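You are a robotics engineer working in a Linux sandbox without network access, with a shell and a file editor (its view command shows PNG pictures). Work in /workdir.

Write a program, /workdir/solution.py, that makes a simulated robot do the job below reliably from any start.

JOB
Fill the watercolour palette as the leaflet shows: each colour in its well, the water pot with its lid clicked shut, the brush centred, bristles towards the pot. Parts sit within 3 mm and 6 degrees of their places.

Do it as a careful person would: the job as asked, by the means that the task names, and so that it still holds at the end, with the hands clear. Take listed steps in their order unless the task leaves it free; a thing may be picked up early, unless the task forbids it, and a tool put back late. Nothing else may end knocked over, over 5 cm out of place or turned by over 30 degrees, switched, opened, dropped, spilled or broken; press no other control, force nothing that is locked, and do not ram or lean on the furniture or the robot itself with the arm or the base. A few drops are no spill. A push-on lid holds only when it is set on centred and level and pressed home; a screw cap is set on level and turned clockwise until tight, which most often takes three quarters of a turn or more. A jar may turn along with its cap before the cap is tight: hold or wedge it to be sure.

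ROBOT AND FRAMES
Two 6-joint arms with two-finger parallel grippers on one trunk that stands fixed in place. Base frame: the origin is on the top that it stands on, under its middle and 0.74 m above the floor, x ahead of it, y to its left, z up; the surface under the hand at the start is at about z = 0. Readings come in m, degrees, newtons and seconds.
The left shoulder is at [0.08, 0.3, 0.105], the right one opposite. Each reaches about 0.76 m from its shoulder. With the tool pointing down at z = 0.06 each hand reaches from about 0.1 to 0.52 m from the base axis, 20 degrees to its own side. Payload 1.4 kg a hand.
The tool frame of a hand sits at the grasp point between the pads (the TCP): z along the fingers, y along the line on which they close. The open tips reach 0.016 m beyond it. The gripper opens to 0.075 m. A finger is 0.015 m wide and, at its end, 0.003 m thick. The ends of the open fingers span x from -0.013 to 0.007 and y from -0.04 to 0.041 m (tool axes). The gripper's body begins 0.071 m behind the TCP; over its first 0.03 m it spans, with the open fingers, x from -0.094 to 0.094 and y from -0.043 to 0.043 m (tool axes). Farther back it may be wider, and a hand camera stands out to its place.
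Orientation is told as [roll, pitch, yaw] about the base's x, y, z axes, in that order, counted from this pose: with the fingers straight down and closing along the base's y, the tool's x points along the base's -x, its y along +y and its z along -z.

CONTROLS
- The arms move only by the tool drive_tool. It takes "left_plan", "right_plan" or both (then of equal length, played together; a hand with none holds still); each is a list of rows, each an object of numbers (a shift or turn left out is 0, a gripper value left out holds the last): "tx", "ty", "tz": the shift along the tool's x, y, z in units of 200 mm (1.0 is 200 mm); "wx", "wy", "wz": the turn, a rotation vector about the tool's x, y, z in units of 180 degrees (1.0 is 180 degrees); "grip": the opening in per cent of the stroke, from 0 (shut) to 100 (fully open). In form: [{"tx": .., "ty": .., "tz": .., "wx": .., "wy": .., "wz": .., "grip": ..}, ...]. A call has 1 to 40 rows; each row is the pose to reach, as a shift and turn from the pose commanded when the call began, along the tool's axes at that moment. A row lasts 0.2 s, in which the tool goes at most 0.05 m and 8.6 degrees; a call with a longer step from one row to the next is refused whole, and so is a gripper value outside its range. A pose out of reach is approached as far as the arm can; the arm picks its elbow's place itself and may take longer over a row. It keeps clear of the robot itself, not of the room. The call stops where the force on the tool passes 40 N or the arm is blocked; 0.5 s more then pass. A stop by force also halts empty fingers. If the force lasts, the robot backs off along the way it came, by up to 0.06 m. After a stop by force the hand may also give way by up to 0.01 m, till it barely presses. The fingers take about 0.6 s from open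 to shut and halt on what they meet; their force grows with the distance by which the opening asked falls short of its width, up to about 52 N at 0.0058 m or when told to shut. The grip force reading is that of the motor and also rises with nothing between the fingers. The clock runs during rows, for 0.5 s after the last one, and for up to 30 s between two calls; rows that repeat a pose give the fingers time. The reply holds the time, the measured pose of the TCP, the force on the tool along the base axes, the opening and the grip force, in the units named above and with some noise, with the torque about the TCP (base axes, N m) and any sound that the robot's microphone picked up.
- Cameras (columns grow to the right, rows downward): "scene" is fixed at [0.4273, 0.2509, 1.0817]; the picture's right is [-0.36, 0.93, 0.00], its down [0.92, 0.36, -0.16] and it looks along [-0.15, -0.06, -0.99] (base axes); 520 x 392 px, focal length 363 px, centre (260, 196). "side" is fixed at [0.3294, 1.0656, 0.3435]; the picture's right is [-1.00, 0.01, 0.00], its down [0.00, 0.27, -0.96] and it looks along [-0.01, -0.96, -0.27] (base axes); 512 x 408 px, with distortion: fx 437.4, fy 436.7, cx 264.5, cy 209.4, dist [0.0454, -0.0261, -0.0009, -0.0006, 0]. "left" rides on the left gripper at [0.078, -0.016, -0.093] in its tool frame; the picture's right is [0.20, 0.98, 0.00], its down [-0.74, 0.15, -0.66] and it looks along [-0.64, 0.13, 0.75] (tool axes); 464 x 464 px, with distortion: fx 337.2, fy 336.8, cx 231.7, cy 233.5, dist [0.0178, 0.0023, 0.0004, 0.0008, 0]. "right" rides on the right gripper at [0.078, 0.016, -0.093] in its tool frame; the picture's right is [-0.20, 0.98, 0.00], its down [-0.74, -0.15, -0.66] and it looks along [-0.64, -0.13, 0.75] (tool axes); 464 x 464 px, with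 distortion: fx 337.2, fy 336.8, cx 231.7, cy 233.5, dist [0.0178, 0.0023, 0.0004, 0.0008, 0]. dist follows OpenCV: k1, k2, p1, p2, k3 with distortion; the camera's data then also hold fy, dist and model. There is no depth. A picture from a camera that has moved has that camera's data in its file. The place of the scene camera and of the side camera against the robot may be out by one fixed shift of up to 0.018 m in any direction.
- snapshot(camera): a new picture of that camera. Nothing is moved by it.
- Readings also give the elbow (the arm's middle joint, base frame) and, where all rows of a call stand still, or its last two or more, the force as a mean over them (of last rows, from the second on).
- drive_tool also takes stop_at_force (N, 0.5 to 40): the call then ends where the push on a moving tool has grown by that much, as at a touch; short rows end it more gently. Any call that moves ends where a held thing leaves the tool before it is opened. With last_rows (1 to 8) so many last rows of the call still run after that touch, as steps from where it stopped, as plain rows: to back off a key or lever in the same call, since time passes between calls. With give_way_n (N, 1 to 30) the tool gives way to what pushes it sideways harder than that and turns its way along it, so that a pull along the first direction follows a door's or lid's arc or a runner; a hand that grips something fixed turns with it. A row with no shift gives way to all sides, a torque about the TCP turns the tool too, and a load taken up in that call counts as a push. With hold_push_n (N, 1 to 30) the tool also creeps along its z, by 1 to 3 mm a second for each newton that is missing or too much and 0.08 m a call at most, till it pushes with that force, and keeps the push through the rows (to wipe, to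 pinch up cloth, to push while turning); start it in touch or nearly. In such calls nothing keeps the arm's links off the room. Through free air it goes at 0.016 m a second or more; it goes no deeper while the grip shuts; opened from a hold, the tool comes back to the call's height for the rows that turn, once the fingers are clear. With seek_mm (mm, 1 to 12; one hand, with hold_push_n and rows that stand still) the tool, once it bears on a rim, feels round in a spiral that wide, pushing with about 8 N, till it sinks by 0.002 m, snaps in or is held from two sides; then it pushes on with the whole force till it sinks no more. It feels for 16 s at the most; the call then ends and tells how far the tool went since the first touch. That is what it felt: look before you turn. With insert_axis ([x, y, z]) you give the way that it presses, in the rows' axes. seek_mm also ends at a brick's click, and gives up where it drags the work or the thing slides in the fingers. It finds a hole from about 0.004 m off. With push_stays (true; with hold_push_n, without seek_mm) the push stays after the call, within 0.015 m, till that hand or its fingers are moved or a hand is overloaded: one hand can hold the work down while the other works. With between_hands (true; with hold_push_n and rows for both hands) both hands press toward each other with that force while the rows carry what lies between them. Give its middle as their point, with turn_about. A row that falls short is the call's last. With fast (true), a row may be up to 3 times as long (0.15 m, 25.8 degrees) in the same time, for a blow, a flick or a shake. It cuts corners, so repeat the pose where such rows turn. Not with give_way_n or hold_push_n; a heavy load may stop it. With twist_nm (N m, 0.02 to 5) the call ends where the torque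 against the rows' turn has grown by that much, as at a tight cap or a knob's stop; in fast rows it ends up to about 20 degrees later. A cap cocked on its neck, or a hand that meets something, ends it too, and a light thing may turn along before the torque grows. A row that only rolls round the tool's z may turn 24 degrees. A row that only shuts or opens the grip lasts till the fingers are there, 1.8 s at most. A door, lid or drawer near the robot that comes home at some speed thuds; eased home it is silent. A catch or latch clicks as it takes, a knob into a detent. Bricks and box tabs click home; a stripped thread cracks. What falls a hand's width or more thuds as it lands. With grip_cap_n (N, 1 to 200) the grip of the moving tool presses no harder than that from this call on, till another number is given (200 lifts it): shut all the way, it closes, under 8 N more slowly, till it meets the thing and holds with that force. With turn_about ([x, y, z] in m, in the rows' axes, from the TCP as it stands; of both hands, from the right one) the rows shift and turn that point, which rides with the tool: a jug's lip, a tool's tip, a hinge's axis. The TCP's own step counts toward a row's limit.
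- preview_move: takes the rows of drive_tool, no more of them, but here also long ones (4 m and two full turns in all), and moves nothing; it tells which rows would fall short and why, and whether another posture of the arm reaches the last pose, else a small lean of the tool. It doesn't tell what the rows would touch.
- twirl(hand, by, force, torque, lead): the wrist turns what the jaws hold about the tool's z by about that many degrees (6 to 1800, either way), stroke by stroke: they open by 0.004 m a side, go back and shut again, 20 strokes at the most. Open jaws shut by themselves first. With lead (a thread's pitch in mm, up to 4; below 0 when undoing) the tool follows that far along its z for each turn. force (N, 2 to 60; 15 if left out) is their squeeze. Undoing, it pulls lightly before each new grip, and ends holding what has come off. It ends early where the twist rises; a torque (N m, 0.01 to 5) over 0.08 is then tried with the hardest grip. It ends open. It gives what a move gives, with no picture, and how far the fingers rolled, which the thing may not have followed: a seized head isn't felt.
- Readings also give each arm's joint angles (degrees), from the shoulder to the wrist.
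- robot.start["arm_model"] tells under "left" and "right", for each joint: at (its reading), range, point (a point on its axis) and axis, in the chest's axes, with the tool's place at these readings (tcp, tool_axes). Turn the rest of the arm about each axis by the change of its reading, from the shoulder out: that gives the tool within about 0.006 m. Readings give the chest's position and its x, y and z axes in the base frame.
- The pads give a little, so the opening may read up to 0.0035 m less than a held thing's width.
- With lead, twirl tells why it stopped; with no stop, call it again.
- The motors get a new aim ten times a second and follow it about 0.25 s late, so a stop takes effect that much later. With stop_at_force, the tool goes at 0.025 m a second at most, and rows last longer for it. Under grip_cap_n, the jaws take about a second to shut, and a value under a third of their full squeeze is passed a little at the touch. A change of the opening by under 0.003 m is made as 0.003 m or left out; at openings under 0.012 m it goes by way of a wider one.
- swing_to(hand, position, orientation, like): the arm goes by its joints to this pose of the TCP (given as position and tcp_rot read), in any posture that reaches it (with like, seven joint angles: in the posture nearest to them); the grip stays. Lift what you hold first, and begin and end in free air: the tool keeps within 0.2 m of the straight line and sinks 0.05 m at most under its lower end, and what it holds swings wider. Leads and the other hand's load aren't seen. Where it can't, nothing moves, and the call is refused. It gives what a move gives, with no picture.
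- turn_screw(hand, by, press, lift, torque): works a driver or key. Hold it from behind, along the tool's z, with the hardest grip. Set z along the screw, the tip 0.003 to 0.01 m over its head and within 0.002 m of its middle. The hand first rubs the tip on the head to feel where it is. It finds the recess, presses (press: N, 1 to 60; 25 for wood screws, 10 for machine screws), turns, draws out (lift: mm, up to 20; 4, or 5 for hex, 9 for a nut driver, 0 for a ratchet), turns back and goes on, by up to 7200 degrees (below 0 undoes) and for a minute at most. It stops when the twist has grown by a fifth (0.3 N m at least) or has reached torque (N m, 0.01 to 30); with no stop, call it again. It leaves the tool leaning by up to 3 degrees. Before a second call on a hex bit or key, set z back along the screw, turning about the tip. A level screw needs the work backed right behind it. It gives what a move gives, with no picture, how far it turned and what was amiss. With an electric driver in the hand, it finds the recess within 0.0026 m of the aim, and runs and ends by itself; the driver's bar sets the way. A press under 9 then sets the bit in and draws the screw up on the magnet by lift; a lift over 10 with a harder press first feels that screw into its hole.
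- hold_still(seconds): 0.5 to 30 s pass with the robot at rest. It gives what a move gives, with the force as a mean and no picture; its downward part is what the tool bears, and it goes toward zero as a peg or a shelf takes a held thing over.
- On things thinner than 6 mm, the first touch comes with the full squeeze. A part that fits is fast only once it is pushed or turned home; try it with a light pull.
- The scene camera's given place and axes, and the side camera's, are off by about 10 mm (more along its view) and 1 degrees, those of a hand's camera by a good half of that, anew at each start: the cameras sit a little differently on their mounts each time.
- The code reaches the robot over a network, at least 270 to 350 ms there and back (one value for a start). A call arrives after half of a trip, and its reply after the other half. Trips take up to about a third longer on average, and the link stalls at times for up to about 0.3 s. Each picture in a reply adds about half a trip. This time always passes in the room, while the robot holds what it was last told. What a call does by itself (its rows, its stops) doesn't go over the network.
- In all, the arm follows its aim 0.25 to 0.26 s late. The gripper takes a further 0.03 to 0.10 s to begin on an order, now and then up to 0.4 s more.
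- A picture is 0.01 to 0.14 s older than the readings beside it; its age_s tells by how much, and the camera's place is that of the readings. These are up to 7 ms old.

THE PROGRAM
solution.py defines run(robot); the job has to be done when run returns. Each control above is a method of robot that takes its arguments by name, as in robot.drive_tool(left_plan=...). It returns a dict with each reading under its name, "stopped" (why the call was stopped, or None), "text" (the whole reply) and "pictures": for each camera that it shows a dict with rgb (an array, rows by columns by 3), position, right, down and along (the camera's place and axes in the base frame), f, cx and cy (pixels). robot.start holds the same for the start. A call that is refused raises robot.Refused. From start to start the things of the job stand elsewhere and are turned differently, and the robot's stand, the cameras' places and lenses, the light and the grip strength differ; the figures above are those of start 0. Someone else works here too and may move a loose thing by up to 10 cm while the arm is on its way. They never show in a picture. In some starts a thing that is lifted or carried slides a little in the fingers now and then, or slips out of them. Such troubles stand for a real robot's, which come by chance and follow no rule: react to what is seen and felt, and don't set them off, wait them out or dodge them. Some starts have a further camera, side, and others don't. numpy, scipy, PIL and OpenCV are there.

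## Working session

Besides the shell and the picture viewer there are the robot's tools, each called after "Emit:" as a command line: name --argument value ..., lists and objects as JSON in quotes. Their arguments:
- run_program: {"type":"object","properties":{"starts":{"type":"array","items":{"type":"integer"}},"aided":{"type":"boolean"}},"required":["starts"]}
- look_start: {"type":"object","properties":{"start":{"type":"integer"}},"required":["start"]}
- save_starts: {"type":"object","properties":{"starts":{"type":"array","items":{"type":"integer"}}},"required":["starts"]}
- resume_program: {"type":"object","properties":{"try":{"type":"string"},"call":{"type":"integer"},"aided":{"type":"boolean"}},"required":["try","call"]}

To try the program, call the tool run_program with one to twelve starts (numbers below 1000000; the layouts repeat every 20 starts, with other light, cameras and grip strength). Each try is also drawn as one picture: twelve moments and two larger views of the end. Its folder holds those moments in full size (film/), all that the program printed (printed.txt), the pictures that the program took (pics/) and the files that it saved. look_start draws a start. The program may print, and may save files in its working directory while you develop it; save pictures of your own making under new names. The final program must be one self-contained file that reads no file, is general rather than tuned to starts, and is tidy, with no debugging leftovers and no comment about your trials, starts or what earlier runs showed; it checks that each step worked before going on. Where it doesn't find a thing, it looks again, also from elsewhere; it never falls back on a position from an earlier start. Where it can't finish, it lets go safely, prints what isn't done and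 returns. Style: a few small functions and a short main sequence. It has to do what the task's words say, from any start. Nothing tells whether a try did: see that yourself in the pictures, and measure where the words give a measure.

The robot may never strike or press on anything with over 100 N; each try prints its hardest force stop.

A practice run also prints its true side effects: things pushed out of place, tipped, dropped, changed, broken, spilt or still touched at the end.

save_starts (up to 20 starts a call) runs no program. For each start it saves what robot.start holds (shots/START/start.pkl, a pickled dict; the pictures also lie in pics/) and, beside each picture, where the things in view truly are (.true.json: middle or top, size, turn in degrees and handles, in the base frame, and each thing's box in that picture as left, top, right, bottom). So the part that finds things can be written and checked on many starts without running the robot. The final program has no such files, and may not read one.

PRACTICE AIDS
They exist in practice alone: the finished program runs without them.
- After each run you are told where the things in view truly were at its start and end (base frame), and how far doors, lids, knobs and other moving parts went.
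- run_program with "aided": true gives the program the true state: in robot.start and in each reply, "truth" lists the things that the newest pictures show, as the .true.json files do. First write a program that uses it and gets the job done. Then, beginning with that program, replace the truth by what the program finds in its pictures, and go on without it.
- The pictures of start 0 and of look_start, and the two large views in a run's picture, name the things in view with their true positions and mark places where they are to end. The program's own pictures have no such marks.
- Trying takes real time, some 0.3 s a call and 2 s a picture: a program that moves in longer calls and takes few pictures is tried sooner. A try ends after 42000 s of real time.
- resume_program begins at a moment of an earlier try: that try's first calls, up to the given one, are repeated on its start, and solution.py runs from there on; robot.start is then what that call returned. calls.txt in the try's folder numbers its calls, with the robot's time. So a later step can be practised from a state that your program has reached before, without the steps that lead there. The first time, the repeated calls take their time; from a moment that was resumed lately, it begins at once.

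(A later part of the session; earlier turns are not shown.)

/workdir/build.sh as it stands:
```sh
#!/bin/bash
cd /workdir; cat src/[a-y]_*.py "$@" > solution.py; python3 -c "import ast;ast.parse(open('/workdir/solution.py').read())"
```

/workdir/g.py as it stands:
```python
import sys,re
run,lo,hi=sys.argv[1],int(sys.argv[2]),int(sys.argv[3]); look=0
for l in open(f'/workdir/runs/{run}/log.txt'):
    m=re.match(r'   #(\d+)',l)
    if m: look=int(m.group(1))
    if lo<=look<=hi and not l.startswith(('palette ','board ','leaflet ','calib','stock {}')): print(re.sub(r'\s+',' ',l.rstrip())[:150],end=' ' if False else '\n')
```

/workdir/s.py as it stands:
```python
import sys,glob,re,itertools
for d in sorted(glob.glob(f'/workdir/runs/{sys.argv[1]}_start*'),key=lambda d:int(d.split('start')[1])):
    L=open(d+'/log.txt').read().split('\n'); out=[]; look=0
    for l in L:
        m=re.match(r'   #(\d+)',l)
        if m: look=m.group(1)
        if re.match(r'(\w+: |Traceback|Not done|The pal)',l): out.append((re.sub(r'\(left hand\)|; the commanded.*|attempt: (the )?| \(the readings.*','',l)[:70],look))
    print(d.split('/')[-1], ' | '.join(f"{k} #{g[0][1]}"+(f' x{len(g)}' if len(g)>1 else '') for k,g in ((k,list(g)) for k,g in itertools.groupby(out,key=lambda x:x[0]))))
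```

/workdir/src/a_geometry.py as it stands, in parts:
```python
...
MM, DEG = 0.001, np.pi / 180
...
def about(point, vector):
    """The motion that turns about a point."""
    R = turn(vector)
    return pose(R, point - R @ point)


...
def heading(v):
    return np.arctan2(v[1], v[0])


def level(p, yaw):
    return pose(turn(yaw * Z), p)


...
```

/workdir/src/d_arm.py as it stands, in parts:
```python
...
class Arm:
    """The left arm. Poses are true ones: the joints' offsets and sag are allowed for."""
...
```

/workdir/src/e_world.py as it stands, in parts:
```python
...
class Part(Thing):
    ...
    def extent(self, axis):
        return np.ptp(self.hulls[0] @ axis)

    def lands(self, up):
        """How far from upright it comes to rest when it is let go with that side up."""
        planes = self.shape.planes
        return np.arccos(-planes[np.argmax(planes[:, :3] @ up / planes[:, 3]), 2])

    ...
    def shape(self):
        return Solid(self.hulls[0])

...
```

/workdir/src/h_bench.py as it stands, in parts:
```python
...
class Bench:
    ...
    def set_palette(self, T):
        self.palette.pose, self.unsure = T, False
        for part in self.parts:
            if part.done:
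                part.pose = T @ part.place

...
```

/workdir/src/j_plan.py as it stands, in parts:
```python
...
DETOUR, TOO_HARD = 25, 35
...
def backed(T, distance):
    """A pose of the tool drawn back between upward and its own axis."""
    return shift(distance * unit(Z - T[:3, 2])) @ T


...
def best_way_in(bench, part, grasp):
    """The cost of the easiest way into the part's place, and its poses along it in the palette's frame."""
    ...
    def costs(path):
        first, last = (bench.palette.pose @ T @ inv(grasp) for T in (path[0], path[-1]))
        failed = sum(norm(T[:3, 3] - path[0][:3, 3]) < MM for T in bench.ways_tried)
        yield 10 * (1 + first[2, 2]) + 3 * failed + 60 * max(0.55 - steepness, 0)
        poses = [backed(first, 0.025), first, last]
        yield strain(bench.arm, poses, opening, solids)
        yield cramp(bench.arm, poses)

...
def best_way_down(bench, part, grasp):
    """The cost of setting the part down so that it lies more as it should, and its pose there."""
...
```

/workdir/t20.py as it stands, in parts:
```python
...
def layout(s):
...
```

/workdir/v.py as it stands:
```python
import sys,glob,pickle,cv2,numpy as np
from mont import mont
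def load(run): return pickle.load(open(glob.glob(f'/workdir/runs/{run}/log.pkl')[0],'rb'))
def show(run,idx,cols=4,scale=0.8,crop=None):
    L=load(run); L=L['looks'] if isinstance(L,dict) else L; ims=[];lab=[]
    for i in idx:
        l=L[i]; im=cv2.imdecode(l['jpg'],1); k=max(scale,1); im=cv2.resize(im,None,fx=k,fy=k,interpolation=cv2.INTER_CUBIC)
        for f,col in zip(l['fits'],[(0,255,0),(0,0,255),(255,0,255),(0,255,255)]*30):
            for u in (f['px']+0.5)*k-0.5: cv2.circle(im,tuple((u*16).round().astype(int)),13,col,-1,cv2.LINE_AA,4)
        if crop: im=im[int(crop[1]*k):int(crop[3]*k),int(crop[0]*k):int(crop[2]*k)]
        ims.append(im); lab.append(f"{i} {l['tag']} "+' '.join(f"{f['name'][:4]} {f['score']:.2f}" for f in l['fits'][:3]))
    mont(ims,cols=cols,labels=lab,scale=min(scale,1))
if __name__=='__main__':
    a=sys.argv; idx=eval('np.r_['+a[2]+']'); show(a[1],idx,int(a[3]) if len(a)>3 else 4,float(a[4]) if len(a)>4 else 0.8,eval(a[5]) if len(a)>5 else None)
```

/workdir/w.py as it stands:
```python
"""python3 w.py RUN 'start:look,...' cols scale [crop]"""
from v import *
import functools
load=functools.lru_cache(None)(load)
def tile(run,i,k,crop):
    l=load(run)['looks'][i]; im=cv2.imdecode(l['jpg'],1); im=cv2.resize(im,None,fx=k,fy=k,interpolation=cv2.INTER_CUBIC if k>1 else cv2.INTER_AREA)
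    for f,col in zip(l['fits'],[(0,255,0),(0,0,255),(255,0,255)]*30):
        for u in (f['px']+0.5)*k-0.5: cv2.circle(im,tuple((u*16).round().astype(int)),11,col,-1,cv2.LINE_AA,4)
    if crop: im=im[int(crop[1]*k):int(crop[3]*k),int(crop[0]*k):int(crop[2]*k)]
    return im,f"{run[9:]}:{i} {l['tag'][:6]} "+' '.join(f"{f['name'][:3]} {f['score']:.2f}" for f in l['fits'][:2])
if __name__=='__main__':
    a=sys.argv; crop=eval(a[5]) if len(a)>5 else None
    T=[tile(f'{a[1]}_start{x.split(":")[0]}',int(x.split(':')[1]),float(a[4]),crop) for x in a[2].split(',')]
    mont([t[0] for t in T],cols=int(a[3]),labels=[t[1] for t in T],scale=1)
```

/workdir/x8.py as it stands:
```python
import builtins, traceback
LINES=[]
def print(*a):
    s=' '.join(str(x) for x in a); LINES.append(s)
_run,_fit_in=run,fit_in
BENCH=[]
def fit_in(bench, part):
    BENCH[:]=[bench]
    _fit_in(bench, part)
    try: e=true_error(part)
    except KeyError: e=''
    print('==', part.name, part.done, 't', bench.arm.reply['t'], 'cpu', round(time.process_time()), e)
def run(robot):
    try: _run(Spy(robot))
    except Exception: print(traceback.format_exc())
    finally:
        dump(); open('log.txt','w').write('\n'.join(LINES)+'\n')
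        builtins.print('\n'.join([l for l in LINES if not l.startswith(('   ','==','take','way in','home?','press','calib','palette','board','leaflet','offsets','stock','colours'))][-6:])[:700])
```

```bash
cd /workdir && cat t20.py
```

```text
from t12 import *
import io,contextlib
REG=pickle.load(open('tmp/reg.pkl','rb'))
def layout(s):
    b=Bench(FakeRobot(s)); scene=Picture(start(s)['pictures']['scene']); scene.pose,P,_=REG[s]; b.set_palette(P); tr=truth(s)
    with contextlib.redirect_stdout(io.StringIO()): furnish(b,scene)
    for p in b.parts:
        t=tr[true_name(p.name)]; T=level(t['centre'],t['yaw']*DEG)
        if t['tilt']==90: T=T@pose(turn(90*DEG*Y))
        elif t['tilt'] and p.name!='brush':
            l=apply(inv(b.board.pose),T[:3,3]); n=b.board.pose[:3,:3]@(X*np.sign(l[0]) if 0.32-abs(l[0])<0.135-abs(l[1]) else Y*np.sign(l[1]))
            T=about(T[:3,3],np.cross(Z,n)*t['tilt']*DEG)@T
        p.pose=T
    return b
if __name__=='__main__':
  for s in eval(sys.argv[1]):
    b=layout(s); out=[]; t0=time.time()
    for p in b.parts:
        txt=''
        for k in range(4):
            try: cost,(aim,g,o)=choose_grasp(b,p)
            except Trouble: txt+='NONE'; break
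            c,path=best_way_in(b,p,g); skew=not np.allclose(aim,g); txt+=f'{cost:.0f}'+'s'*skew
            if c<DETOUR+10: break
            c,T=best_way_down(b,p,g); la=p.lands(T[2,:3]); txt+=f'>[{np.degrees(np.arccos(T[2,2])):.0f},{np.degrees(la):.0f}]'
            if la<0.1: T=level(np.r_[T[:2,3],0.009+p.extent(Z)/2],heading(T[:,1])-np.pi/2)
            elif la<2: n=p.shape.planes[np.argmax(p.shape.planes[:,:3]@T[2,:3]/p.shape.planes[:,3]),:3]; v=T[:3,:3]@n; T=about(T[:3,3],np.cross(v,-Z))@T; T[2,3]=0.009+p.extent(n)/2
            p.pose=T
        out.append(f'{p.name[:3]}:{txt}'); p.done=True; b.set_palette(b.palette.pose)
    print(s,' '.join(out),round(time.time()-t0),flush=True)
```

```bash
cd /workdir && cat > t45.py <<'EOF'
from t20 import *
CALLS=[0]
def allows(arm,poses): CALLS[0]+=1; return True
Arm.allows=allows
import builtins
def quiet(f,*a):
    buf=io.StringIO()
    with contextlib.redirect_stdout(buf): r=f(*a)
    return r,buf.getvalue()
if __name__=='__main__':
  for s in eval(sys.argv[1]):
    b=layout(s); out=[]; t0=time.time(); CALLS[0]=0
    for p in b.parts:
        txt=''
        for k in range(4):
            try: (aim,g,o),say=quiet(choose_grasp,b,p)
            except Trouble: txt+='NONE'; break
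            cost=float(say.split('(')[0].split()[-1]); plan=eval('('+say.split('(')[1])
            b.held=p
            c,path=best_way_in(b,p,g); txt+=f'{cost:.0f}'+(f'L{plan[1]}' if abs(plan[1])>20 else '')+'s'*(plan[2]>0)+{20:'',14:"'",9:'"'}[plan[3]]
            if c<TOO_HARD: break
            c,T=best_way_down(b,p,g); la=p.lands(T[2,:3]); txt+=f'>[{np.degrees(np.arccos(T[2,2])):.0f},{np.degrees(la):.0f}]'
            if la<0.1: T=level(np.r_[T[:2,3],0.009+p.extent(Z)/2],heading(T[:,1])-np.pi/2)
            elif la<2: n=p.shape.planes[np.argmax(p.shape.planes[:,:3]@T[2,:3]/p.shape.planes[:,3]),:3]; v=T[:3,:3]@n; T=about(T[:3,3],np.cross(v,-Z))@T; T[2,3]=0.009+p.extent(n)/2
            p.pose=T
        b.held=None
        out.append(f'{p.name[:3]}:{txt}'); p.done=True; b.set_palette(b.palette.pose)
    print(s,' '.join(out),round(time.time()-t0),'s',CALLS[0],flush=True)
EOF
(timeout 550 python3 t45.py 'range(0,20,2)' > tmp/p0.txt 2>&1 &) ; timeout 550 python3 t45.py 'range(1,20,2)' > tmp/p1.txt 2>&1; sleep 5; cat tmp/p0.txt tmp/p1.txt
```

```text
0 whi:15 yel:45L-50>[40,0]16 ora:21 red:45L-50>[50,0]15 pin:16 pur:16 blu:16 gre:25s bro:21 bla:42L-40>[40,0]15 wat:0 lid:4 bru:1 47 s 46
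2 whi:16 yel:31L-30 ora:15 red:16 pin:16 pur:16 blu:18 gre:15 bro:19 bla:28s wat:0 lid:3 bru:1 32 s 10
4 whi:16 yel:31L-30 ora:26s red:16 pin:15 pur:16 blu:15 gre:15 bro:21 bla:17 wat:0 lid:4 bru:1 38 s 16
6 whi:28s yel:51L-40s>[40,0]16 ora:15 red:21 pin:15 pur:17 blu:45L-50>[40,0]16 gre:15 bro:43L-45>[45,0]15 bla:21 wat:0 lid:3 bru:1 41 s 30
8 whi:17 yel:19 ora:15 red:43L-45>[45,0]15 pin:16 pur:19 blu:31L-30 gre:16 bro:42L-45>[45,0]16 bla:17 wat:0 lid:2 bru:1 49 s 32
10 whi:30L40 yel:31L-30 ora:16 red:15 pin:15 pur:15 blu:16 gre:16 bro:38L-25s' bla:16 wat:0 lid:9L-25 bru:1 33 s 24
12 whi:53L-70>[40,0]16 yel:17 ora:15 red:40L-30s pin:21 pur:16 blu:16 gre:16 bro:20 bla:16 wat:0 lid:3 bru:1 40 s 18
14 whi:16 yel:16 ora:16 red:52L-45s>[45,0]16 pin:16 pur:16 blu:17 gre:18 bro:21 bla:42L-40>[40,0]16 wat:0 lid:2 bru:1 43 s 18
16 whi:16 yel:24 ora:15 red:17 pin:16 pur:16 blu:16 gre:16 bro:21 bla:20 wat:0 lid:3 bru:1 30 s 10
18 whi:16 yel:18 ora:35s red:16 pin:16 pur:16 blu:16 gre:18 bro:32L-30 bla:21 wat:0 lid:4 bru:1 35 s 12
1 whi:16 yel:23 ora:15 red:31L-30 pin:18 pur:20 blu:16 gre:17 bro:25L-25 bla:19 wat:0 lid:3 bru:1 40 s 10
3 whi:16 yel:20 ora:27L-25 red:42L-40>[40,0]15 pin:16 pur:19 blu:42L-45>[45,0]16 gre:19 bro:25L-25 bla:19 wat:0 lid:7L25 bru:1 43 s 22
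5 whi:15 yel:50L-65>[45,0]16 ora:16 red:30s pin:31L-30 pur:16 blu:16 gre:16 bro:16 bla:18 wat:0 lid:2 bru:1 43 s 22
7 whi:17 yel:40L-30s ora:29s red:16 pin:17 pur:16 blu:16 gre:17 bro:67L-30>[100,90]49s>[45,0]16 bla:21 wat:0 lid:2 bru:1 47 s 116
9 whi:16 yel:21 ora:15 red:18 pin:15 pur:15 blu:44L-45>[45,0]16 gre:23 bro:32L-30 bla:18 wat:0 lid:3 bru:1 44 s 38
11 whi:35s yel:52L-45s>[45,0]16 ora:15 red:26L-25 pin:16 pur:16 blu:15 gre:22 bro:40L-40>[40,0]16 bla:19 wat:0 lid:2 bru:1 44 s 18
13 whi:16 yel:43L-45>[45,0]15 ora:16 red:17 pin:16 pur:21 blu:16 gre:15 bro:42L-45>[45,0]16 bla:17 wat:0 lid:2 bru:1 46 s 18
15 whi:15 yel:31L-30 ora:16 red:45L-50>[40,0]15 pin:16 pur:19 blu:21 gre:15 bro:18 bla:19 wat:0 lid:4 bru:1 34 s 34
17 whi:28s yel:16 ora:15 red:45L-50>[50,0]15 pin:16 pur:22 blu:16 gre:19 bro:19 bla:18 wat:0 lid:7L25 bru:2 45 s 218
19 whi:15 yel:16 ora:17 red:19 pin:19 pur:16 blu:15 gre:20 bro:46L-55>[55,0]15 bla:21 wat:0 lid:2 bru:1 45 s 28
```

```bash
cd /workdir && python3 - <<'EOF'
def sub(f,a,b,n=1):
    s=open(f).read(); assert s.count(a)>=1,(f,a); open(f,'w').write(s.replace(a,b,n))
sub('src/j_plan.py',"poses = [backed(first, 0.025), first, last]","poses = [backed(first, 0.025), first, backed(last, 4 * MM)]")
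EOF
(timeout 550 python3 t45.py 'range(0,20,2)' > tmp/p0.txt 2>&1 &) ; timeout 550 python3 t45.py 'range(1,20,2)' > tmp/p1.txt 2>&1; sleep 5; cat tmp/p0.txt tmp/p1.txt
```

```text
0 whi:1 yel:45L-50>[40,0]2 ora:7 red:45L-50>[50,0]1 pin:2 pur:2 blu:2 gre:11s bro:7 bla:29s" wat:0 lid:4 bru:1 11 s 26
2 whi:2 yel:16L-30 ora:1 red:2 pin:2 pur:2 blu:4 gre:1 bro:5 bla:14s wat:0 lid:3 bru:1 5 s 6
4 whi:2 yel:16L-30 ora:12s red:2 pin:1 pur:2 blu:1 gre:1 bro:6 bla:3 wat:0 lid:4 bru:1 6 s 8
6 whi:13s yel:51L-40s>[40,0]2 ora:1 red:6 pin:1 pur:3 blu:45L-50>[40,0]2 gre:1 bro:37L40s' bla:6 wat:0 lid:3 bru:1 11 s 18
8 whi:3 yel:5 ora:1 red:43L-45>[45,0]1 pin:2 pur:5 blu:16L-30 gre:2 bro:42L-45>[45,0]2 bla:3 wat:0 lid:2 bru:1 11 s 24
10 whi:16L40 yel:16L-30 ora:2 red:1 pin:1 pur:1 blu:2 gre:2 bro:23L-25s' bla:2 wat:0 lid:9L-25 bru:1 9 s 8
12 whi:53L-70>[40,0]2 yel:3 ora:1 red:25L-30s pin:6 pur:2 blu:2 gre:2 bro:5 bla:2 wat:0 lid:3 bru:1 11 s 10
14 whi:2 yel:2 ora:2 red:52L-45s>[45,0]2 pin:2 pur:2 blu:3 gre:4 bro:7 bla:42L-40>[40,0]2 wat:0 lid:2 bru:1 9 s 12
16 whi:2 yel:10 ora:1 red:3 pin:2 pur:2 blu:2 gre:2 bro:6 bla:5 wat:0 lid:3 bru:1 5 s 6
18 whi:2 yel:4 ora:20s red:2 pin:2 pur:2 blu:2 gre:4 bro:17L-30 bla:7 wat:0 lid:4 bru:1 9 s 12
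1 whi:2 yel:8 ora:1 red:16L-30 pin:3 pur:6 blu:2 gre:3 bro:10L-25 bla:5 wat:0 lid:3 bru:1 7 s 8
3 whi:2 yel:5 ora:12L-25 red:42L-40>[40,0]1 pin:2 pur:4 blu:42L-45>[45,0]2 gre:5 bro:10L-25 bla:5 wat:0 lid:7L25 bru:1 11 s 16
5 whi:1 yel:50L-65>[45,0]2 ora:2 red:16s pin:16L-30 pur:2 blu:2 gre:2 bro:2 bla:4 wat:0 lid:2 bru:1 8 s 8
7 whi:3 yel:25L-30s ora:15s red:2 pin:2 pur:2 blu:2 gre:3 bro:67L-30>[100,90]49s>[45,0]2 bla:6 wat:0 lid:2 bru:1 23 s 112
9 whi:2 yel:6 ora:1 red:4 pin:1 pur:1 blu:44L-45>[45,0]2 gre:9 bro:17L-30 bla:4 wat:0 lid:3 bru:1 11 s 30
11 whi:21s yel:52L-45s>[45,0]2 ora:1 red:11L-25 pin:2 pur:2 blu:1 gre:8 bro:40L-40>[40,0]2 bla:5 wat:0 lid:2 bru:1 14 s 12
13 whi:2 yel:43L-45>[45,0]1 ora:2 red:3 pin:2 pur:6 blu:2 gre:1 bro:42L-45>[45,0]2 bla:3 wat:0 lid:2 bru:1 10 s 10
15 whi:1 yel:17L-30 ora:2 red:45L-50>[40,0]1 pin:2 pur:4 blu:7 gre:1 bro:4 bla:5 wat:0 lid:4 bru:1 7 s 24
17 whi:13s yel:2 ora:1 red:45L-50>[50,0]1 pin:2 pur:8 blu:2 gre:5 bro:5 bla:4 wat:0 lid:8L25 bru:2 10 s 60
19 whi:1 yel:2 ora:3 red:5 pin:5 pur:2 blu:1 gre:6 bro:46L-55>[55,0]1 bla:6 wat:0 lid:2 bru:1 7 s 20
```

```bash
cd /workdir && ./build.sh dev.py x8.py && python3 -m pyflakes solution.py 2>/dev/null | head; rm -rf old/src_018; cp -r src old/src_018
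```

```text
(no output)
```

Emit:
run_program --starts '[0,3,6,7,11,13,14,17]' --aided true

```text
start 0: the program ran to its end; ended at 1096 s after 441 calls; force stops 0; side effects: none; picture: runs/018_start0/film.png
truly, at the start (base frame, m): beech palette middle [0.375, 0.163, 0.028], turned -135.0 degrees; white watercolour pan middle [0.192, 0.006, 0.016], turned 26.0 degrees; yellow watercolour pan middle [0.689, 0.328, 0.011], turned 3.0 degrees; orange watercolour pan middle [0.182, -0.119, 0.012], turned 88.0 degrees; red watercolour pan middle [0.655, 0.264, 0.013], turned -114.0 degrees; pink watercolour pan middle [0.482, 0.372, 0.016], turned -8.0 degrees; purple watercolour pan middle [0.127, 0.113, 0.016], turned -97.0 degrees; blue watercolour pan middle [0.296, 0.445, 0.007], turned 171.0 degrees; green watercolour pan middle [0.1, 0.019, 0.016], turned 74.0 degrees; brown watercolour pan middle [0.594, 0.346, 0.016], turned -143.0 degrees; black watercolour pan middle [0.492, 0.111, 0.015], turned 41.0 degrees; steel water pot middle [0.266, -0.01, 0.027], turned 131.0 degrees; wash brush middle [0.288, 0.247, 0.022], turned -135.0 degrees; teal pot lid middle [0.23, -0.161, 0.011], turned 155.0 degrees; watercolour board middle [0.361, 0.177, 0.009], turned -135.0 degrees; watercolour palette leaflet middle [0.548, -0.01, 0.133], turned -135.0 degrees
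truly, at the end (base frame, m): beech palette middle [0.374, 0.163, 0.028], turned -135.0 degrees; white watercolour pan middle [0.475, 0.199, 0.03], turned 45.0 degrees; yellow watercolour pan middle [0.449, 0.174, 0.03], turned 45.0 degrees; orange watercolour pan middle [0.424, 0.149, 0.03], turned -135.0 degrees; red watercolour pan middle [0.398, 0.123, 0.03], turned -135.0 degrees; pink watercolour pan middle [0.372, 0.098, 0.03], turned -134.0 degrees; purple watercolour pan middle [0.435, 0.239, 0.03], turned 45.0 degrees; blue watercolour pan middle [0.409, 0.214, 0.03], turned 45.0 degrees; green watercolour pan middle [0.384, 0.188, 0.03], turned 45.0 degrees; brown watercolour pan middle [0.358, 0.162, 0.03], turned 45.0 degrees; black watercolour pan middle [0.333, 0.137, 0.03], turned 45.0 degrees; steel water pot middle [0.323, 0.084, 0.037], turned 161.0 degrees; wash brush middle [0.334, 0.203, 0.04], turned -135.0 degrees; teal pot lid middle [0.323, 0.084, 0.052], turned -175.0 degrees
attempt: the black pan is not between the fingers
The palette is filled.

start 3: the program ran to its end; ended at 936 s after 402 calls; force stops 0; side effects: none; picture: runs/018_start3/film.png
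truly, at the start (base frame, m): beech palette middle [0.375, 0.163, 0.028], turned -135.0 degrees; white watercolour pan middle [0.242, 0.041, 0.016], turned -78.0 degrees; yellow watercolour pan middle [0.568, 0.299, 0.016], turned -132.0 degrees; orange watercolour pan middle [0.223, -0.157, 0.011], turned -90.0 degrees; red watercolour pan middle [0.625, 0.39, 0.012], turned 103.0 degrees; pink watercolour pan middle [0.487, 0.354, 0.016], turned -173.0 degrees; purple watercolour pan middle [0.11, 0.049, 0.016], turned -86.0 degrees; blue watercolour pan middle [0.556, 0.454, 0.012], turned -155.0 degrees; green watercolour pan middle [0.117, 0.164, 0.007], turned -53.0 degrees; brown watercolour pan middle [0.617, 0.313, 0.016], turned -105.0 degrees; black watercolour pan middle [0.501, 0.129, 0.016], turned 96.0 degrees; steel water pot middle [0.286, -0.018, 0.027], turned -135.0 degrees; wash brush middle [0.288, 0.247, 0.022], turned -135.0 degrees; teal pot lid middle [0.152, -0.083, 0.012], turned 153.0 degrees; watercolour palette leaflet middle [0.548, -0.01, 0.133], turned -135.0 degrees
truly, at the end (base frame, m): beech palette middle [0.374, 0.163, 0.028], turned -135.0 degrees; white watercolour pan middle [0.475, 0.2, 0.03], turned 45.0 degrees; yellow watercolour pan middle [0.449, 0.174, 0.03], turned -135.0 degrees; orange watercolour pan middle [0.424, 0.149, 0.03], turned 44.0 degrees; red watercolour pan middle [0.398, 0.123, 0.03], turned 46.0 degrees; pink watercolour pan middle [0.373, 0.097, 0.03], turned -135.0 degrees; purple watercolour pan middle [0.435, 0.239, 0.03], turned -135.0 degrees; blue watercolour pan middle [0.41, 0.214, 0.03], turned -135.0 degrees; green watercolour pan middle [0.384, 0.188, 0.03], turned 45.0 degrees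; brown watercolour pan middle [0.359, 0.162, 0.03], turned -135.0 degrees; black watercolour pan middle [0.333, 0.137, 0.03], turned 45.0 degrees; steel water pot middle [0.323, 0.084, 0.037], turned -119.0 degrees; wash brush middle [0.333, 0.201, 0.04], turned -135.0 degrees; teal pot lid middle [0.323, 0.084, 0.052], turned 168.0 degrees
attempt: stopped in row 3 (left hand): the held thing left the tool; the commanded pose is now the measured one
The palette is filled.

start 6: the program ran to its end; ended at 1092 s after 466 calls; force stops 0; side effects: none; picture: runs/018_start6/film.png
truly, at the start (base frame, m): beech palette middle [0.375, 0.163, 0.028], turned -135.0 degrees; white watercolour pan middle [0.243, -0.153, 0.012], turned -101.0 degrees; yellow watercolour pan middle [0.696, 0.295, 0.007], turned -41.0 degrees; orange watercolour pan middle [0.166, -0.011, 0.016], turned -135.0 degrees; red watercolour pan middle [0.579, 0.326, 0.016], turned -36.0 degrees; pink watercolour pan middle [0.282, 0.452, 0.007], turned 105.0 degrees; purple watercolour pan middle [0.151, 0.142, 0.016], turned 161.0 degrees; blue watercolour pan middle [0.538, 0.467, 0.012], turned -128.0 degrees; green watercolour pan middle [0.122, 0.086, 0.016], turned 6.0 degrees; brown watercolour pan middle [0.635, 0.37, 0.013], turned -99.0 degrees; black watercolour pan middle [0.59, 0.258, 0.016], turned -66.0 degrees; steel water pot middle [0.254, -0.011, 0.027], turned 151.0 degrees; wash brush middle [0.288, 0.247, 0.022], turned -135.0 degrees; teal pot lid middle [0.181, -0.118, 0.012], turned -108.0 degrees; watercolour palette leaflet middle [0.552, 0.009, 0.133], turned -136.0 degrees
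truly, at the end (base frame, m): beech palette middle [0.374, 0.163, 0.028], turned -135.0 degrees; white watercolour pan middle [0.475, 0.199, 0.03], turned 46.0 degrees; yellow watercolour pan middle [0.449, 0.174, 0.03], turned 45.0 degrees; orange watercolour pan middle [0.424, 0.148, 0.03], turned -135.0 degrees; red watercolour pan middle [0.399, 0.123, 0.03], turned 45.0 degrees; pink watercolour pan middle [0.373, 0.097, 0.03], turned 45.0 degrees; purple watercolour pan middle [0.435, 0.239, 0.03], turned -135.0 degrees; blue watercolour pan middle [0.41, 0.213, 0.03], turned -135.0 degrees; green watercolour pan middle [0.384, 0.188, 0.03], turned 45.0 degrees; brown watercolour pan middle [0.358, 0.163, 0.03], turned -135.0 degrees; black watercolour pan middle [0.333, 0.137, 0.03], turned -135.0 degrees; steel water pot middle [0.323, 0.084, 0.037], turned -143.0 degrees; wash brush middle [0.334, 0.201, 0.04], turned -135.0 degrees; teal pot lid middle [0.323, 0.084, 0.052], turned -63.0 degrees
attempt: the red pan is not between the fingers
attempt: stopped in row 5 (left hand): the held thing left the tool; the commanded pose is now the measured one
The palette is filled.

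start 7: the program ran to its end; ended at 1052 s after 492 calls; force stops 0; side effects: none; picture: runs/018_start7/film.png
truly, at the start (base frame, m): beech palette middle [0.375, 0.166, 0.028], turned -136.0 degrees; white watercolour pan middle [0.224, 0.015, 0.016], turned -86.0 degrees; yellow watercolour pan middle [0.655, 0.3, 0.016], turned -76.0 degrees; orange watercolour pan middle [0.125, -0.04, 0.015], turned -67.0 degrees; red watercolour pan middle [0.471, 0.287, 0.016], turned -136.0 degrees; pink watercolour pan middle [0.514, 0.411, 0.016], turned 78.0 degrees; purple watercolour pan middle [0.195, 0.102, 0.016], turned 97.0 degrees; blue watercolour pan middle [0.449, 0.401, 0.016], turned 7.0 degrees; green watercolour pan middle [0.097, 0.029, 0.016], turned -120.0 degrees; brown watercolour pan middle [0.626, 0.393, 0.012], turned -2.0 degrees; black watercolour pan middle [0.571, 0.214, 0.016], turned 68.0 degrees; steel water pot middle [0.282, -0.012, 0.027], turned -136.0 degrees; wash brush middle [0.291, 0.253, 0.022], turned -136.0 degrees; teal pot lid middle [0.193, -0.096, 0.015], turned -78.0 degrees; watercolour board middle [0.361, 0.181, 0.009], turned -136.0 degrees; watercolour palette leaflet middle [0.558, -0.005, 0.133], turned -133.0 degrees
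truly, at the end (base frame, m): beech palette middle [0.375, 0.166, 0.028], turned -136.0 degrees; white watercolour pan middle [0.476, 0.201, 0.03], turned -136.0 degrees; yellow watercolour pan middle [0.45, 0.175, 0.03], turned -137.0 degrees; orange watercolour pan middle [0.108, -0.044, 0.012], turned -69.0 degrees; red watercolour pan middle [0.399, 0.126, 0.03], turned -136.0 degrees; pink watercolour pan middle [0.372, 0.1, 0.03], turned 43.0 degrees; purple watercolour pan middle [0.437, 0.241, 0.03], turned -136.0 degrees; blue watercolour pan middle [0.411, 0.217, 0.03], turned 44.0 degrees; green watercolour pan middle [0.385, 0.191, 0.03], turned -136.0 degrees; brown watercolour pan middle [0.359, 0.166, 0.03], turned 44.0 degrees; black watercolour pan middle [0.333, 0.141, 0.03], turned 43.0 degrees; steel water pot middle [0.321, 0.089, 0.037], turned -122.0 degrees; wash brush middle [0.335, 0.205, 0.04], turned -136.0 degrees; teal pot lid middle [0.321, 0.089, 0.052], turned -48.0 degrees
attempt: there is no place to look from
attempt: there is no place to look from
attempt: there is no place to look from
attempt: there is no place to look from
attempt: there is no place to look from
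Not done: orange pan

start 11: the program ran to its end; ended at 1116 s after 472 calls; force stops 0; side effects: none; picture: runs/018_start11/film.png
truly, at the start (base frame, m): beech palette middle [0.375, 0.163, 0.028], turned -135.0 degrees; white watercolour pan middle [0.124, -0.055, 0.013], turned 141.0 degrees; yellow watercolour pan middle [0.701, 0.299, 0.007], turned -48.0 degrees; orange watercolour pan middle [0.187, 0.015, 0.016], turned -142.0 degrees; red watercolour pan middle [0.613, 0.261, 0.016], turned -27.0 degrees; pink watercolour pan middle [0.395, 0.349, 0.016], turned 9.0 degrees; purple watercolour pan middle [0.194, 0.089, 0.016], turned -15.0 degrees; blue watercolour pan middle [0.447, 0.32, 0.016], turned -99.0 degrees; green watercolour pan middle [0.105, 0.189, 0.007], turned -7.0 degrees; brown watercolour pan middle [0.594, 0.414, 0.012], turned 16.0 degrees; black watercolour pan middle [0.558, 0.2, 0.016], turned 46.0 degrees; steel water pot middle [0.269, -0.016, 0.027], turned -166.0 degrees; wash brush middle [0.288, 0.247, 0.022], turned -135.0 degrees; teal pot lid middle [0.23, -0.074, 0.015], turned -135.0 degrees; watercolour board middle [0.361, 0.177, 0.009], turned -135.0 degrees; watercolour palette leaflet middle [0.544, -0.026, 0.133], turned -137.0 degrees
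truly, at the end (base frame, m): beech palette middle [0.376, 0.163, 0.028], turned -135.0 degrees; white watercolour pan middle [0.115, -0.067, 0.007], turned 143.0 degrees; yellow watercolour pan middle [0.451, 0.174, 0.03], turned -135.0 degrees; orange watercolour pan middle [0.426, 0.149, 0.03], turned -135.0 degrees; red watercolour pan middle [0.401, 0.124, 0.03], turned 45.0 degrees; pink watercolour pan middle [0.375, 0.098, 0.03], turned 45.0 degrees; purple watercolour pan middle [0.437, 0.24, 0.03], turned 45.0 degrees; blue watercolour pan middle [0.411, 0.214, 0.03], turned -135.0 degrees; green watercolour pan middle [0.387, 0.189, 0.03], turned -135.0 degrees; brown watercolour pan middle [0.36, 0.163, 0.03], turned 45.0 degrees; black watercolour pan middle [0.336, 0.137, 0.03], turned 45.0 degrees; steel water pot middle [0.325, 0.084, 0.037], turned -167.0 degrees; wash brush middle [0.335, 0.201, 0.04], turned -135.0 degrees; teal pot lid middle [0.325, 0.084, 0.052], turned -105.0 degrees
attempt: there is no place to look from
attempt: there is no place to look from
attempt: there is no place to look from
attempt: there is no place to look from
attempt: there is no place to look from
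Not done: white pan

start 13: the program ran to its end; ended at 1000 s after 427 calls; force stops 0; side effects: none; picture: runs/018_start13/film.png
truly, at the start (base frame, m): beech palette middle [0.375, 0.163, 0.028], turned -135.0 degrees; white watercolour pan middle [0.227, 0.054, 0.016], turned 148.0 degrees; yellow watercolour pan middle [0.703, 0.308, 0.007], turned 114.0 degrees; orange watercolour pan middle [0.192, -0.005, 0.016], turned -19.0 degrees; red watercolour pan middle [0.515, 0.293, 0.016], turned -135.0 degrees; pink watercolour pan middle [0.479, 0.465, 0.016], turned 107.0 degrees; purple watercolour pan middle [0.113, 0.179, 0.007], turned -92.0 degrees; blue watercolour pan middle [0.505, 0.372, 0.016], turned -16.0 degrees; green watercolour pan middle [0.149, 0.059, 0.016], turned 2.0 degrees; brown watercolour pan middle [0.639, 0.373, 0.012], turned -173.0 degrees; black watercolour pan middle [0.529, 0.24, 0.016], turned 150.0 degrees; steel water pot middle [0.281, 0.002, 0.027], turned 136.0 degrees; wash brush middle [0.288, 0.247, 0.022], turned -135.0 degrees; teal pot lid middle [0.187, -0.1, 0.015], turned -83.0 degrees; watercolour board middle [0.361, 0.177, 0.009], turned -135.0 degrees; watercolour palette leaflet middle [0.575, 0.024, 0.133], turned -134.0 degrees
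truly, at the end (base frame, m): beech palette middle [0.374, 0.163, 0.028], turned -135.0 degrees; white watercolour pan middle [0.474, 0.2, 0.03], turned -135.0 degrees; yellow watercolour pan middle [0.449, 0.174, 0.03], turned 45.0 degrees; orange watercolour pan middle [0.423, 0.148, 0.03], turned 45.0 degrees; red watercolour pan middle [0.398, 0.123, 0.03], turned -135.0 degrees; pink watercolour pan middle [0.372, 0.098, 0.03], turned 45.0 degrees; purple watercolour pan middle [0.434, 0.239, 0.03], turned 45.0 degrees; blue watercolour pan middle [0.409, 0.214, 0.03], turned 45.0 degrees; green watercolour pan middle [0.383, 0.188, 0.03], turned 45.0 degrees; brown watercolour pan middle [0.359, 0.163, 0.03], turned -135.0 degrees; black watercolour pan middle [0.332, 0.137, 0.03], turned 45.0 degrees; steel water pot middle [0.322, 0.084, 0.037], turned 169.0 degrees; wash brush middle [0.333, 0.201, 0.04], turned -135.0 degrees; teal pot lid middle [0.322, 0.084, 0.052], turned -52.0 degrees
attempt: the brown pan is not where it was
The palette is filled.

start 14: the program ran to its end; ended at 887 s after 392 calls; force stops 0; side effects: none; picture: runs/018_start14/film.png
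truly, at the start (base frame, m): beech palette middle [0.375, 0.163, 0.028], turned -135.0 degrees; white watercolour pan middle [0.228, 0.001, 0.016], turned -100.0 degrees; yellow watercolour pan middle [0.49, 0.316, 0.016], turned -167.0 degrees; orange watercolour pan middle [0.143, -0.02, 0.016], turned -69.0 degrees; red watercolour pan middle [0.687, 0.329, 0.007], turned -123.0 degrees; pink watercolour pan middle [0.397, 0.38, 0.016], turned -9.0 degrees; purple watercolour pan middle [0.203, 0.098, 0.016], turned -86.0 degrees; blue watercolour pan middle [0.515, 0.46, 0.016], turned -138.0 degrees; green watercolour pan middle [0.097, 0.152, 0.007], turned -178.0 degrees; brown watercolour pan middle [0.569, 0.385, 0.016], turned 24.0 degrees; black watercolour pan middle [0.415, 0.025, 0.011], turned -44.0 degrees; steel water pot middle [0.311, -0.033, 0.027], turned 19.0 degrees; wash brush middle [0.288, 0.247, 0.022], turned -135.0 degrees; teal pot lid middle [0.262, -0.105, 0.015], turned 165.0 degrees; watercolour board middle [0.361, 0.177, 0.009], turned -135.0 degrees; red hand wheel middle [0.349, 0.361, -0.179], turned -45.0 degrees
truly, at the end (base frame, m): beech palette middle [0.374, 0.162, 0.028], turned -135.0 degrees; white watercolour pan middle [0.475, 0.199, 0.03], turned -136.0 degrees; yellow watercolour pan middle [0.449, 0.174, 0.03], turned -135.0 degrees; orange watercolour pan middle [0.424, 0.148, 0.03], turned 45.0 degrees; red watercolour pan middle [0.398, 0.123, 0.03], turned 46.0 degrees; pink watercolour pan middle [0.373, 0.097, 0.03], turned -135.0 degrees; purple watercolour pan middle [0.435, 0.239, 0.03], turned 45.0 degrees; blue watercolour pan middle [0.41, 0.214, 0.03], turned 45.0 degrees; green watercolour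 pan middle [0.384, 0.188, 0.03], turned -135.0 degrees; brown watercolour pan middle [0.359, 0.162, 0.03], turned 45.0 degrees; black watercolour pan middle [0.334, 0.137, 0.03], turned 45.0 degrees; steel water pot middle [0.323, 0.083, 0.037], turned 33.0 degrees; wash brush middle [0.334, 0.201, 0.04], turned -135.0 degrees; teal pot lid middle [0.323, 0.083, 0.052], turned 134.0 degrees; red hand wheel middle [0.349, 0.361, -0.179], turned -45.0 degrees
The palette is filled.

start 17: the program ran to its end; ended at 1064 s after 481 calls; force stops 0; side effects: none; picture: runs/018_start17/film.png
truly, at the start (base frame, m): beech palette middle [0.32, 0.194, 0.028], turned 38.0 degrees; white watercolour pan middle [0.19, -0.124, 0.011], turned -72.0 degrees; yellow watercolour pan middle [0.514, 0.366, 0.016], turned -177.0 degrees; orange watercolour pan middle [0.182, 0.066, 0.016], turned -148.0 degrees; red watercolour pan middle [0.619, 0.301, 0.013], turned -131.0 degrees; pink watercolour pan middle [0.373, 0.446, 0.016], turned 29.0 degrees; purple watercolour pan middle [0.075, 0.171, 0.012], turned -146.0 degrees; blue watercolour pan middle [0.233, 0.494, 0.007], turned -121.0 degrees; green watercolour pan middle [0.125, 0.183, 0.016], turned 49.0 degrees; brown watercolour pan middle [0.552, 0.412, 0.016], turned -107.0 degrees; black watercolour pan middle [0.354, 0.053, 0.016], turned 85.0 degrees; steel water pot middle [0.253, -0.003, 0.027], turned -153.0 degrees; wash brush middle [0.253, 0.282, 0.022], turned -135.0 degrees; teal pot lid middle [0.152, -0.07, 0.015], turned 46.0 degrees; watercolour board middle [0.325, 0.212, 0.009], turned -135.0 degrees; watercolour palette leaflet middle [0.516, 0.018, 0.133], turned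 -134.0 degrees
truly, at the end (base frame, m): beech palette middle [0.321, 0.194, 0.028], turned 38.0 degrees; white watercolour pan middle [0.217, 0.17, 0.03], turned 38.0 degrees; yellow watercolour pan middle [0.244, 0.192, 0.03], turned -142.0 degrees; orange watercolour pan middle [0.274, 0.214, 0.03], turned -142.0 degrees; red watercolour pan middle [0.301, 0.237, 0.03], turned -142.0 degrees; pink watercolour pan middle [0.329, 0.259, 0.03], turned 38.0 degrees; purple watercolour pan middle [0.251, 0.126, 0.03], turned -142.0 degrees; blue watercolour pan middle [0.28, 0.148, 0.03], turned -142.0 degrees; green watercolour pan middle [0.307, 0.17, 0.03], turned 38.0 degrees; brown watercolour pan middle [0.336, 0.192, 0.03], turned -142.0 degrees; black watercolour pan middle [0.364, 0.215, 0.03], turned 38.0 degrees; steel water pot middle [0.38, 0.267, 0.037], turned -102.0 degrees; wash brush middle [0.355, 0.151, 0.04], turned 39.0 degrees; teal pot lid middle [0.38, 0.267, 0.052], turned 54.0 degrees
attempt: stopped in row 3 (left hand): the held thing left the tool; the commanded pose is now the measured one
The palette is filled.
```

```bash
cd /workdir && python3 s.py 018; grep -h "^== " runs/018_start0/log.txt | cut -c1-120; python3 g.py 018_start7 25 48; echo ------; python3 g.py 018_start11 10 30
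```

```text
018_start0 black pan is not between the fingers #125 | The palette is filled. #172
018_start3 stopped in row 3 : the held thing left the tool #112 | The palette is filled. #155
018_start6 red pan is not between the fingers #58 | stopped in row 5 : the held thing left the tool #145 | The palette is filled. #174
018_start7 orange pan is not between the fingers #39 | there is no place to look from #39 x11 | blue pan did not go in #77 | there is no place to look from #125 x48 | Not done: orange pan #166
018_start11 white pan is not between the fingers #38 | there is no place to look from #38 x11 | yellow pan is not between the fingers #41 | there is no place to look from #149 x48 | Not done: white pan #187
018_start13 brown pan is not where it was #112 | The palette is filled. #162
018_start14 The palette is filled. #148
018_start17 stopped in row 3 : the held thing left the tool #39 | The palette is filled. #178
== white pan True t 259.6 cpu 68 (array([ 0.3,  0.3, -0. ]), 0, 0.0)
== yellow pan True t 360.2 cpu 74 (array([-1. , -0.5, -0. ]), 0, 0.0)
== orange pan True t 408.9 cpu 75 (array([-0.2, -0.5, -0. ]), 0, 0.0)
== red pan True t 525.3 cpu 82 (array([-0.2,  0.3, -0. ]), 0, 0.0)
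== pink pan True t 576.4 cpu 83 (array([-0.1, -0.5, -0. ]), 0, 1.0)
== purple pan True t 627.9 cpu 84 (array([-1.1,  1.1, -0. ]), 0, 0.0)
== blue pan True t 681.7 cpu 85 (array([-0.3, -0.3, -0. ]), 0, 0.0)
== green pan True t 738.9 cpu 88 (array([-0.2,  0.4, -0. ]), 0, 0.0)
== brown pan True t 793.6 cpu 89 (array([ 0.5,  0.4, -0. ]), 0, 0.0)
== black pan True t 893.1 cpu 97 (array([-0.1,  0.4, -0. ]), 0, 0.0)
== water pot True t 949.3 cpu 100 (array([-0.3, -0.2, -0. ]), 0, -64.0)
== lid True t 1034.8 cpu 103 (array([-0.3, -0.2, -0. ]), 0, -40.0)
== brush True t 1081.0 cpu 105 (array([-1.4, -0.6,  0.5]), 9, 0.0)
 #25 sees yellow pan 0.70 [-0.9 -1.1 0.1 -0.6 0.2 0.1]
 mismatch 0.8
take yellow pan 24.8 (0, -30, 1, 20)
 #26 sees yellow pan 0.70 [-0.9 2.2 -0.8 4.4 -0.4 -0.7]
 mismatch 1.8
 #27 sees yellow pan 0.79 [-1.3 1.7 -0.4 -0. -0.3 0. ]
 mismatch 2.4
 #28 sees yellow pan 0.80 [-0.3 -0.4 0.9 -0.2 0.1 -0.2]
 mismatch 2.5
 #29 sees yellow pan 0.78 [ 0.2 0.2 -0.9 0. -0. 0.2]
 mismatch 2.4
 #30 check_held yellow pan 0.71 [ 0.1 0.9 1.4 0.6 -2. -0.1]
way in 9.4
 #31 check_held yellow pan 0.67 [ 0.2 0.4 -0.1 1. -0.7 0.6] in palette [-3.3 -7.7 26.5]
 #31 check_palette palette 0.78 [ 2.2 -1.9 0.1 -0.2 -0.2 -0. ]
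 #32 check_held yellow pan 0.74 [ 0. 0.2 0.1 0. -0.3 0.1] in palette [-0.9 -3.3 13.3]
 #32 check_palette palette 0.69 [-0.7 -0.5 -0.2 -0.1 -0. 0.2]
 #33 check_held yellow pan 0.74 [ 0. 0. -0. 0.1 -0.2 0.2] in palette [-2.1 -2.1 13.4]
 #33 check_palette palette 0.68 [-0.3 0. -0.1 0. -0. 0. ]
 height 0.2
 #34 check_palette palette 0.66 [-0.5 -0.1 -0.4 -0. -0. 0. ]
 #34 sees yellow pan 0.78 [ 0.4 -0.9 1.3 0.1 0.3 -0.3] in palette [ 0.4 -0.9 1.3]
 mismatch 1.7
home? yellow pan [ 0.4 -0.9 1.3 0.2 0.3 -0.3]
== yellow pan True t 224.3 cpu 35 (array([ 0.3, 0.6, -0. ]), 0, -1.0)
 #35 sees orange pan 0.70 [-0.2 -1.3 0.3 0.3 -0.8 0.3]
 mismatch 0.6
take orange pan 15.2 (1, 0, 5, 20)
 #36 sees orange pan 0.78 [-0.7 -1.7 0.7 -0.3 0.1 -0.9]
 mismatch 2.1
 #37 sees orange pan 0.80 [-0.1 0.4 0.2 -0.2 0. 0. ]
 mismatch 2.9
 #38 sees orange pan 0.81 [ 0.3 0.1 -0.3 0.1 0.1 0.1]
 mismatch 3.2
 #39 sees orange pan 0.78 [-0.2 -0.4 0.3 -0.2 0. -0.2]
 mismatch 3.3
attempt: the orange pan is not between the fingers
stock {'orange pan': 6.5}
attempt: there is no place to look from
attempt: there is no place to look from
attempt: there is no place to look from
attempt: there is no place to look from
attempt: there is no place to look from
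attempt: there is no place to look from
attempt: there is no place to look from
attempt: there is no place to look from
attempt: there is no place to look from
attempt: there is no place to look from
attempt: there is no place to look from
== orange pan False t 288.5 cpu 46 (array([362.4, -79.4, -18. ]), 14, 67.0)
 #43 sees red pan 0.76 [ 0.6 -1.1 -0.1 0.7 -0.5 -0.2]
 mismatch 0.6
take red pan 2.2 (1, 0, 0, 20)
 #44 sees red pan 0.72 [-0.3 -0.3 0.1 1.3 -1.2 0.5]
 mismatch 1.0
 #45 sees red pan 0.72 [-0.1 0.1 -0.2 0.4 -1.1 -0.4]
 mismatch 1.7
 #46 sees red pan 0.72 [-0.6 -0.4 -0.3 0.8 -1.1 0.1]
 mismatch 1.8
 #47 sees red pan 0.73 [ 0.4 0.1 0.1 0.5 -1.1 -0.1]
 mismatch 1.6
 #48 check_held red pan 0.74 [-0.1 0.1 -0.3 0.4 -1. -0.2]
way in 0.8
------
```

```bash
cd /workdir && python3 g.py 018_start11 31 46; echo -----; python3 g.py 018_start0 119 131; echo ----; python3 g.py 018_start6 52 64; python3 w.py 018 '7:38,7:39,7:40,7:41,11:36,11:37,11:38,11:39,0:124,0:125,0:126,0:127,6:56,6:57,6:58,6:59' 4 0.8
```

```text
 #34 sees white pan 0.85 [ 0.8 0.6 -0.6 -0.2 0.7 -0.1]
 mismatch 0.5
take white pan 17.4 (1, 10, 5, 20)
 #35 sees white pan 0.76 [-1.7 -2.4 0.1 0.8 1.4 0.8]
 mismatch 0.5
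 #36 sees white pan 0.77 [-1. -0.7 0.7 -1.3 -1.3 -0.6]
 mismatch 0.5
 #37 sees white pan 0.73 [ 0.4 0.6 -0.5 -0.2 -0.1 0.1]
 mismatch 0.5
 #38 sees white pan 0.71 [ 0.1 -0. 0. 0. -0. -0. ]
 mismatch 0.5
attempt: the white pan is not between the fingers
stock {'white pan': 4.4}
attempt: there is no place to look from
attempt: there is no place to look from
attempt: there is no place to look from
attempt: there is no place to look from
attempt: there is no place to look from
attempt: there is no place to look from
attempt: there is no place to look from
attempt: there is no place to look from
attempt: there is no place to look from
attempt: there is no place to look from
attempt: there is no place to look from
== white pan False t 294.4 cpu 104 (array([443. , -66.2, -23. ]), 0, -82.0)
 #41 sees yellow pan 0.71 [ 0. 0.4 -2.5 4.7 -0.3 -0.6]
 mismatch 2.2
take yellow pan 49.4 (1, -45, 2, 20)
attempt: the yellow pan is not between the fingers
stock {'yellow pan': 6.8}
-----
 #119 check_held brown pan 0.78 [-0. 0. -0.1 -0.1 -0. -0.1] in palette [-1.7 0.6 14.1]
 #119 check_palette palette 0.65 [-0. -0.3 0.1 -0. 0. -0.1]
 height 1.1
 #120 check_palette palette 0.65 [ 0.7 0.5 -0.2 0.1 -0.1 -0.1]
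 #120 sees brown pan 0.80 [ 0.4 -0.3 1.1 0.3 0.8 -0. ] in palette [ 0.4 -0.3 1.1]
 mismatch 1.4
home? brown pan [ 0.4 -0.3 1.1 -0.2 0.1 -0. ]
== brown pan True t 793.6 cpu 89 (array([ 0.5, 0.4, -0. ]), 0, 0.0)
 #121 sees black pan 0.68 [ 1.1 -1. -0.8 -0.2 -0.2 2. ]
 mismatch 0.8
take black pan 28.1 (3, 10, 6, 9)
 #122 sees black pan 0.78 [-0.8 -1.2 1.8 -0.6 1.7 -1.3]
 mismatch 0.9
 #123 sees black pan 0.76 [ 0.6 0.7 -0.5 -0.4 -0.1 0.5]
 mismatch 0.9
 #124 sees black pan 0.74 [0.8 0.3 0.2 0.5 0.3 0.2]
 mismatch 0.9
 #125 sees black pan 0.74 [-1. -0. -0.4 0.1 0.2 0. ]
 mismatch 0.9
attempt: the black pan is not between the fingers
stock {'black pan': 5.9}
 #128 sees black pan 0.63 [-0.3 -0.4 0.6 -0.3 0.8 -0.4]
 mismatch 0.5
take black pan 6.0 (0, -20, 0, 20)
 #129 sees black pan 0.65 [0.2 2.8 0.1 0.2 0.1 0.5]
 mismatch 0.8
 #130 sees black pan 0.54 [-1.5 0.9 1. 0.4 0.2 0.1]
 mismatch 1.0
 #131 sees black pan 0.47 [ 0.9 -1.6 -1.2 -0.3 -0.2 -0.4]
 mismatch 1.0
----
 #52 check_held orange pan 0.74 [-0. 0.1 0.2 -0.2 -0. -0.1] in palette [-1.3 1.7 13.8]
 #52 check_palette palette 0.74 [ 0.5 -0.1 0.2 0.1 0. -0. ]
 height 0.2
 #53 check_palette palette 0.72 [ 0.4 -0.1 0.2 -0.1 -0.1 -0.1]
 #53 sees orange pan 0.77 [ 0.4 -0.5 1. -0. 0.9 0.2] in palette [ 0.4 -0.5 1. ]
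 mismatch 1.4
home? orange pan [ 0.4 -0.5 1. -0. 0. 0.3]
== orange pan True t 381.9 cpu 64 (array([ 0.5, 0.3, -0. ]), 0, 0.0)
 #54 sees red pan 0.73 [-1. -0.4 -1.1 -0.3 -0.2 0.2]
 mismatch 1.2
take red pan 6.3 (0, -20, 0, 20)
 #55 sees red pan 0.78 [-1. 1.4 1.7 -0.7 -0.4 0.1]
 mismatch 1.5
 #56 sees red pan 0.76 [ 0.8 -0.4 0.9 -0.5 -0.5 0.1]
 mismatch 2.1
 #57 sees red pan 0.76 [ 0.1 0.1 -0.2 -0.5 -0.4 0.2]
 mismatch 2.2
 #58 sees red pan 0.75 [-0.5 0.5 0.1 -0.5 -0.4 -0.1]
 mismatch 2.4
attempt: the red pan is not between the fingers
stock {'red pan': 3.1}
 #61 sees red pan 0.79 [ 0.5 -0.3 1. 0.8 -0. -0.2]
 mismatch 1.4
take red pan 6.8 (3, -20, 0, 20)
 #62 sees red pan 0.74 [ 1.7 -0.4 -1. -0.4 0.3 0.6]
 mismatch 1.6
 #63 sees red pan 0.77 [-0.7 0.9 0.1 -0.7 0.5 0.1]
 mismatch 3.0
 #64 sees red pan 0.77 [ 0.4 0.1 -0. -0.7 0.4 0.2]
 mismatch 2.8
```

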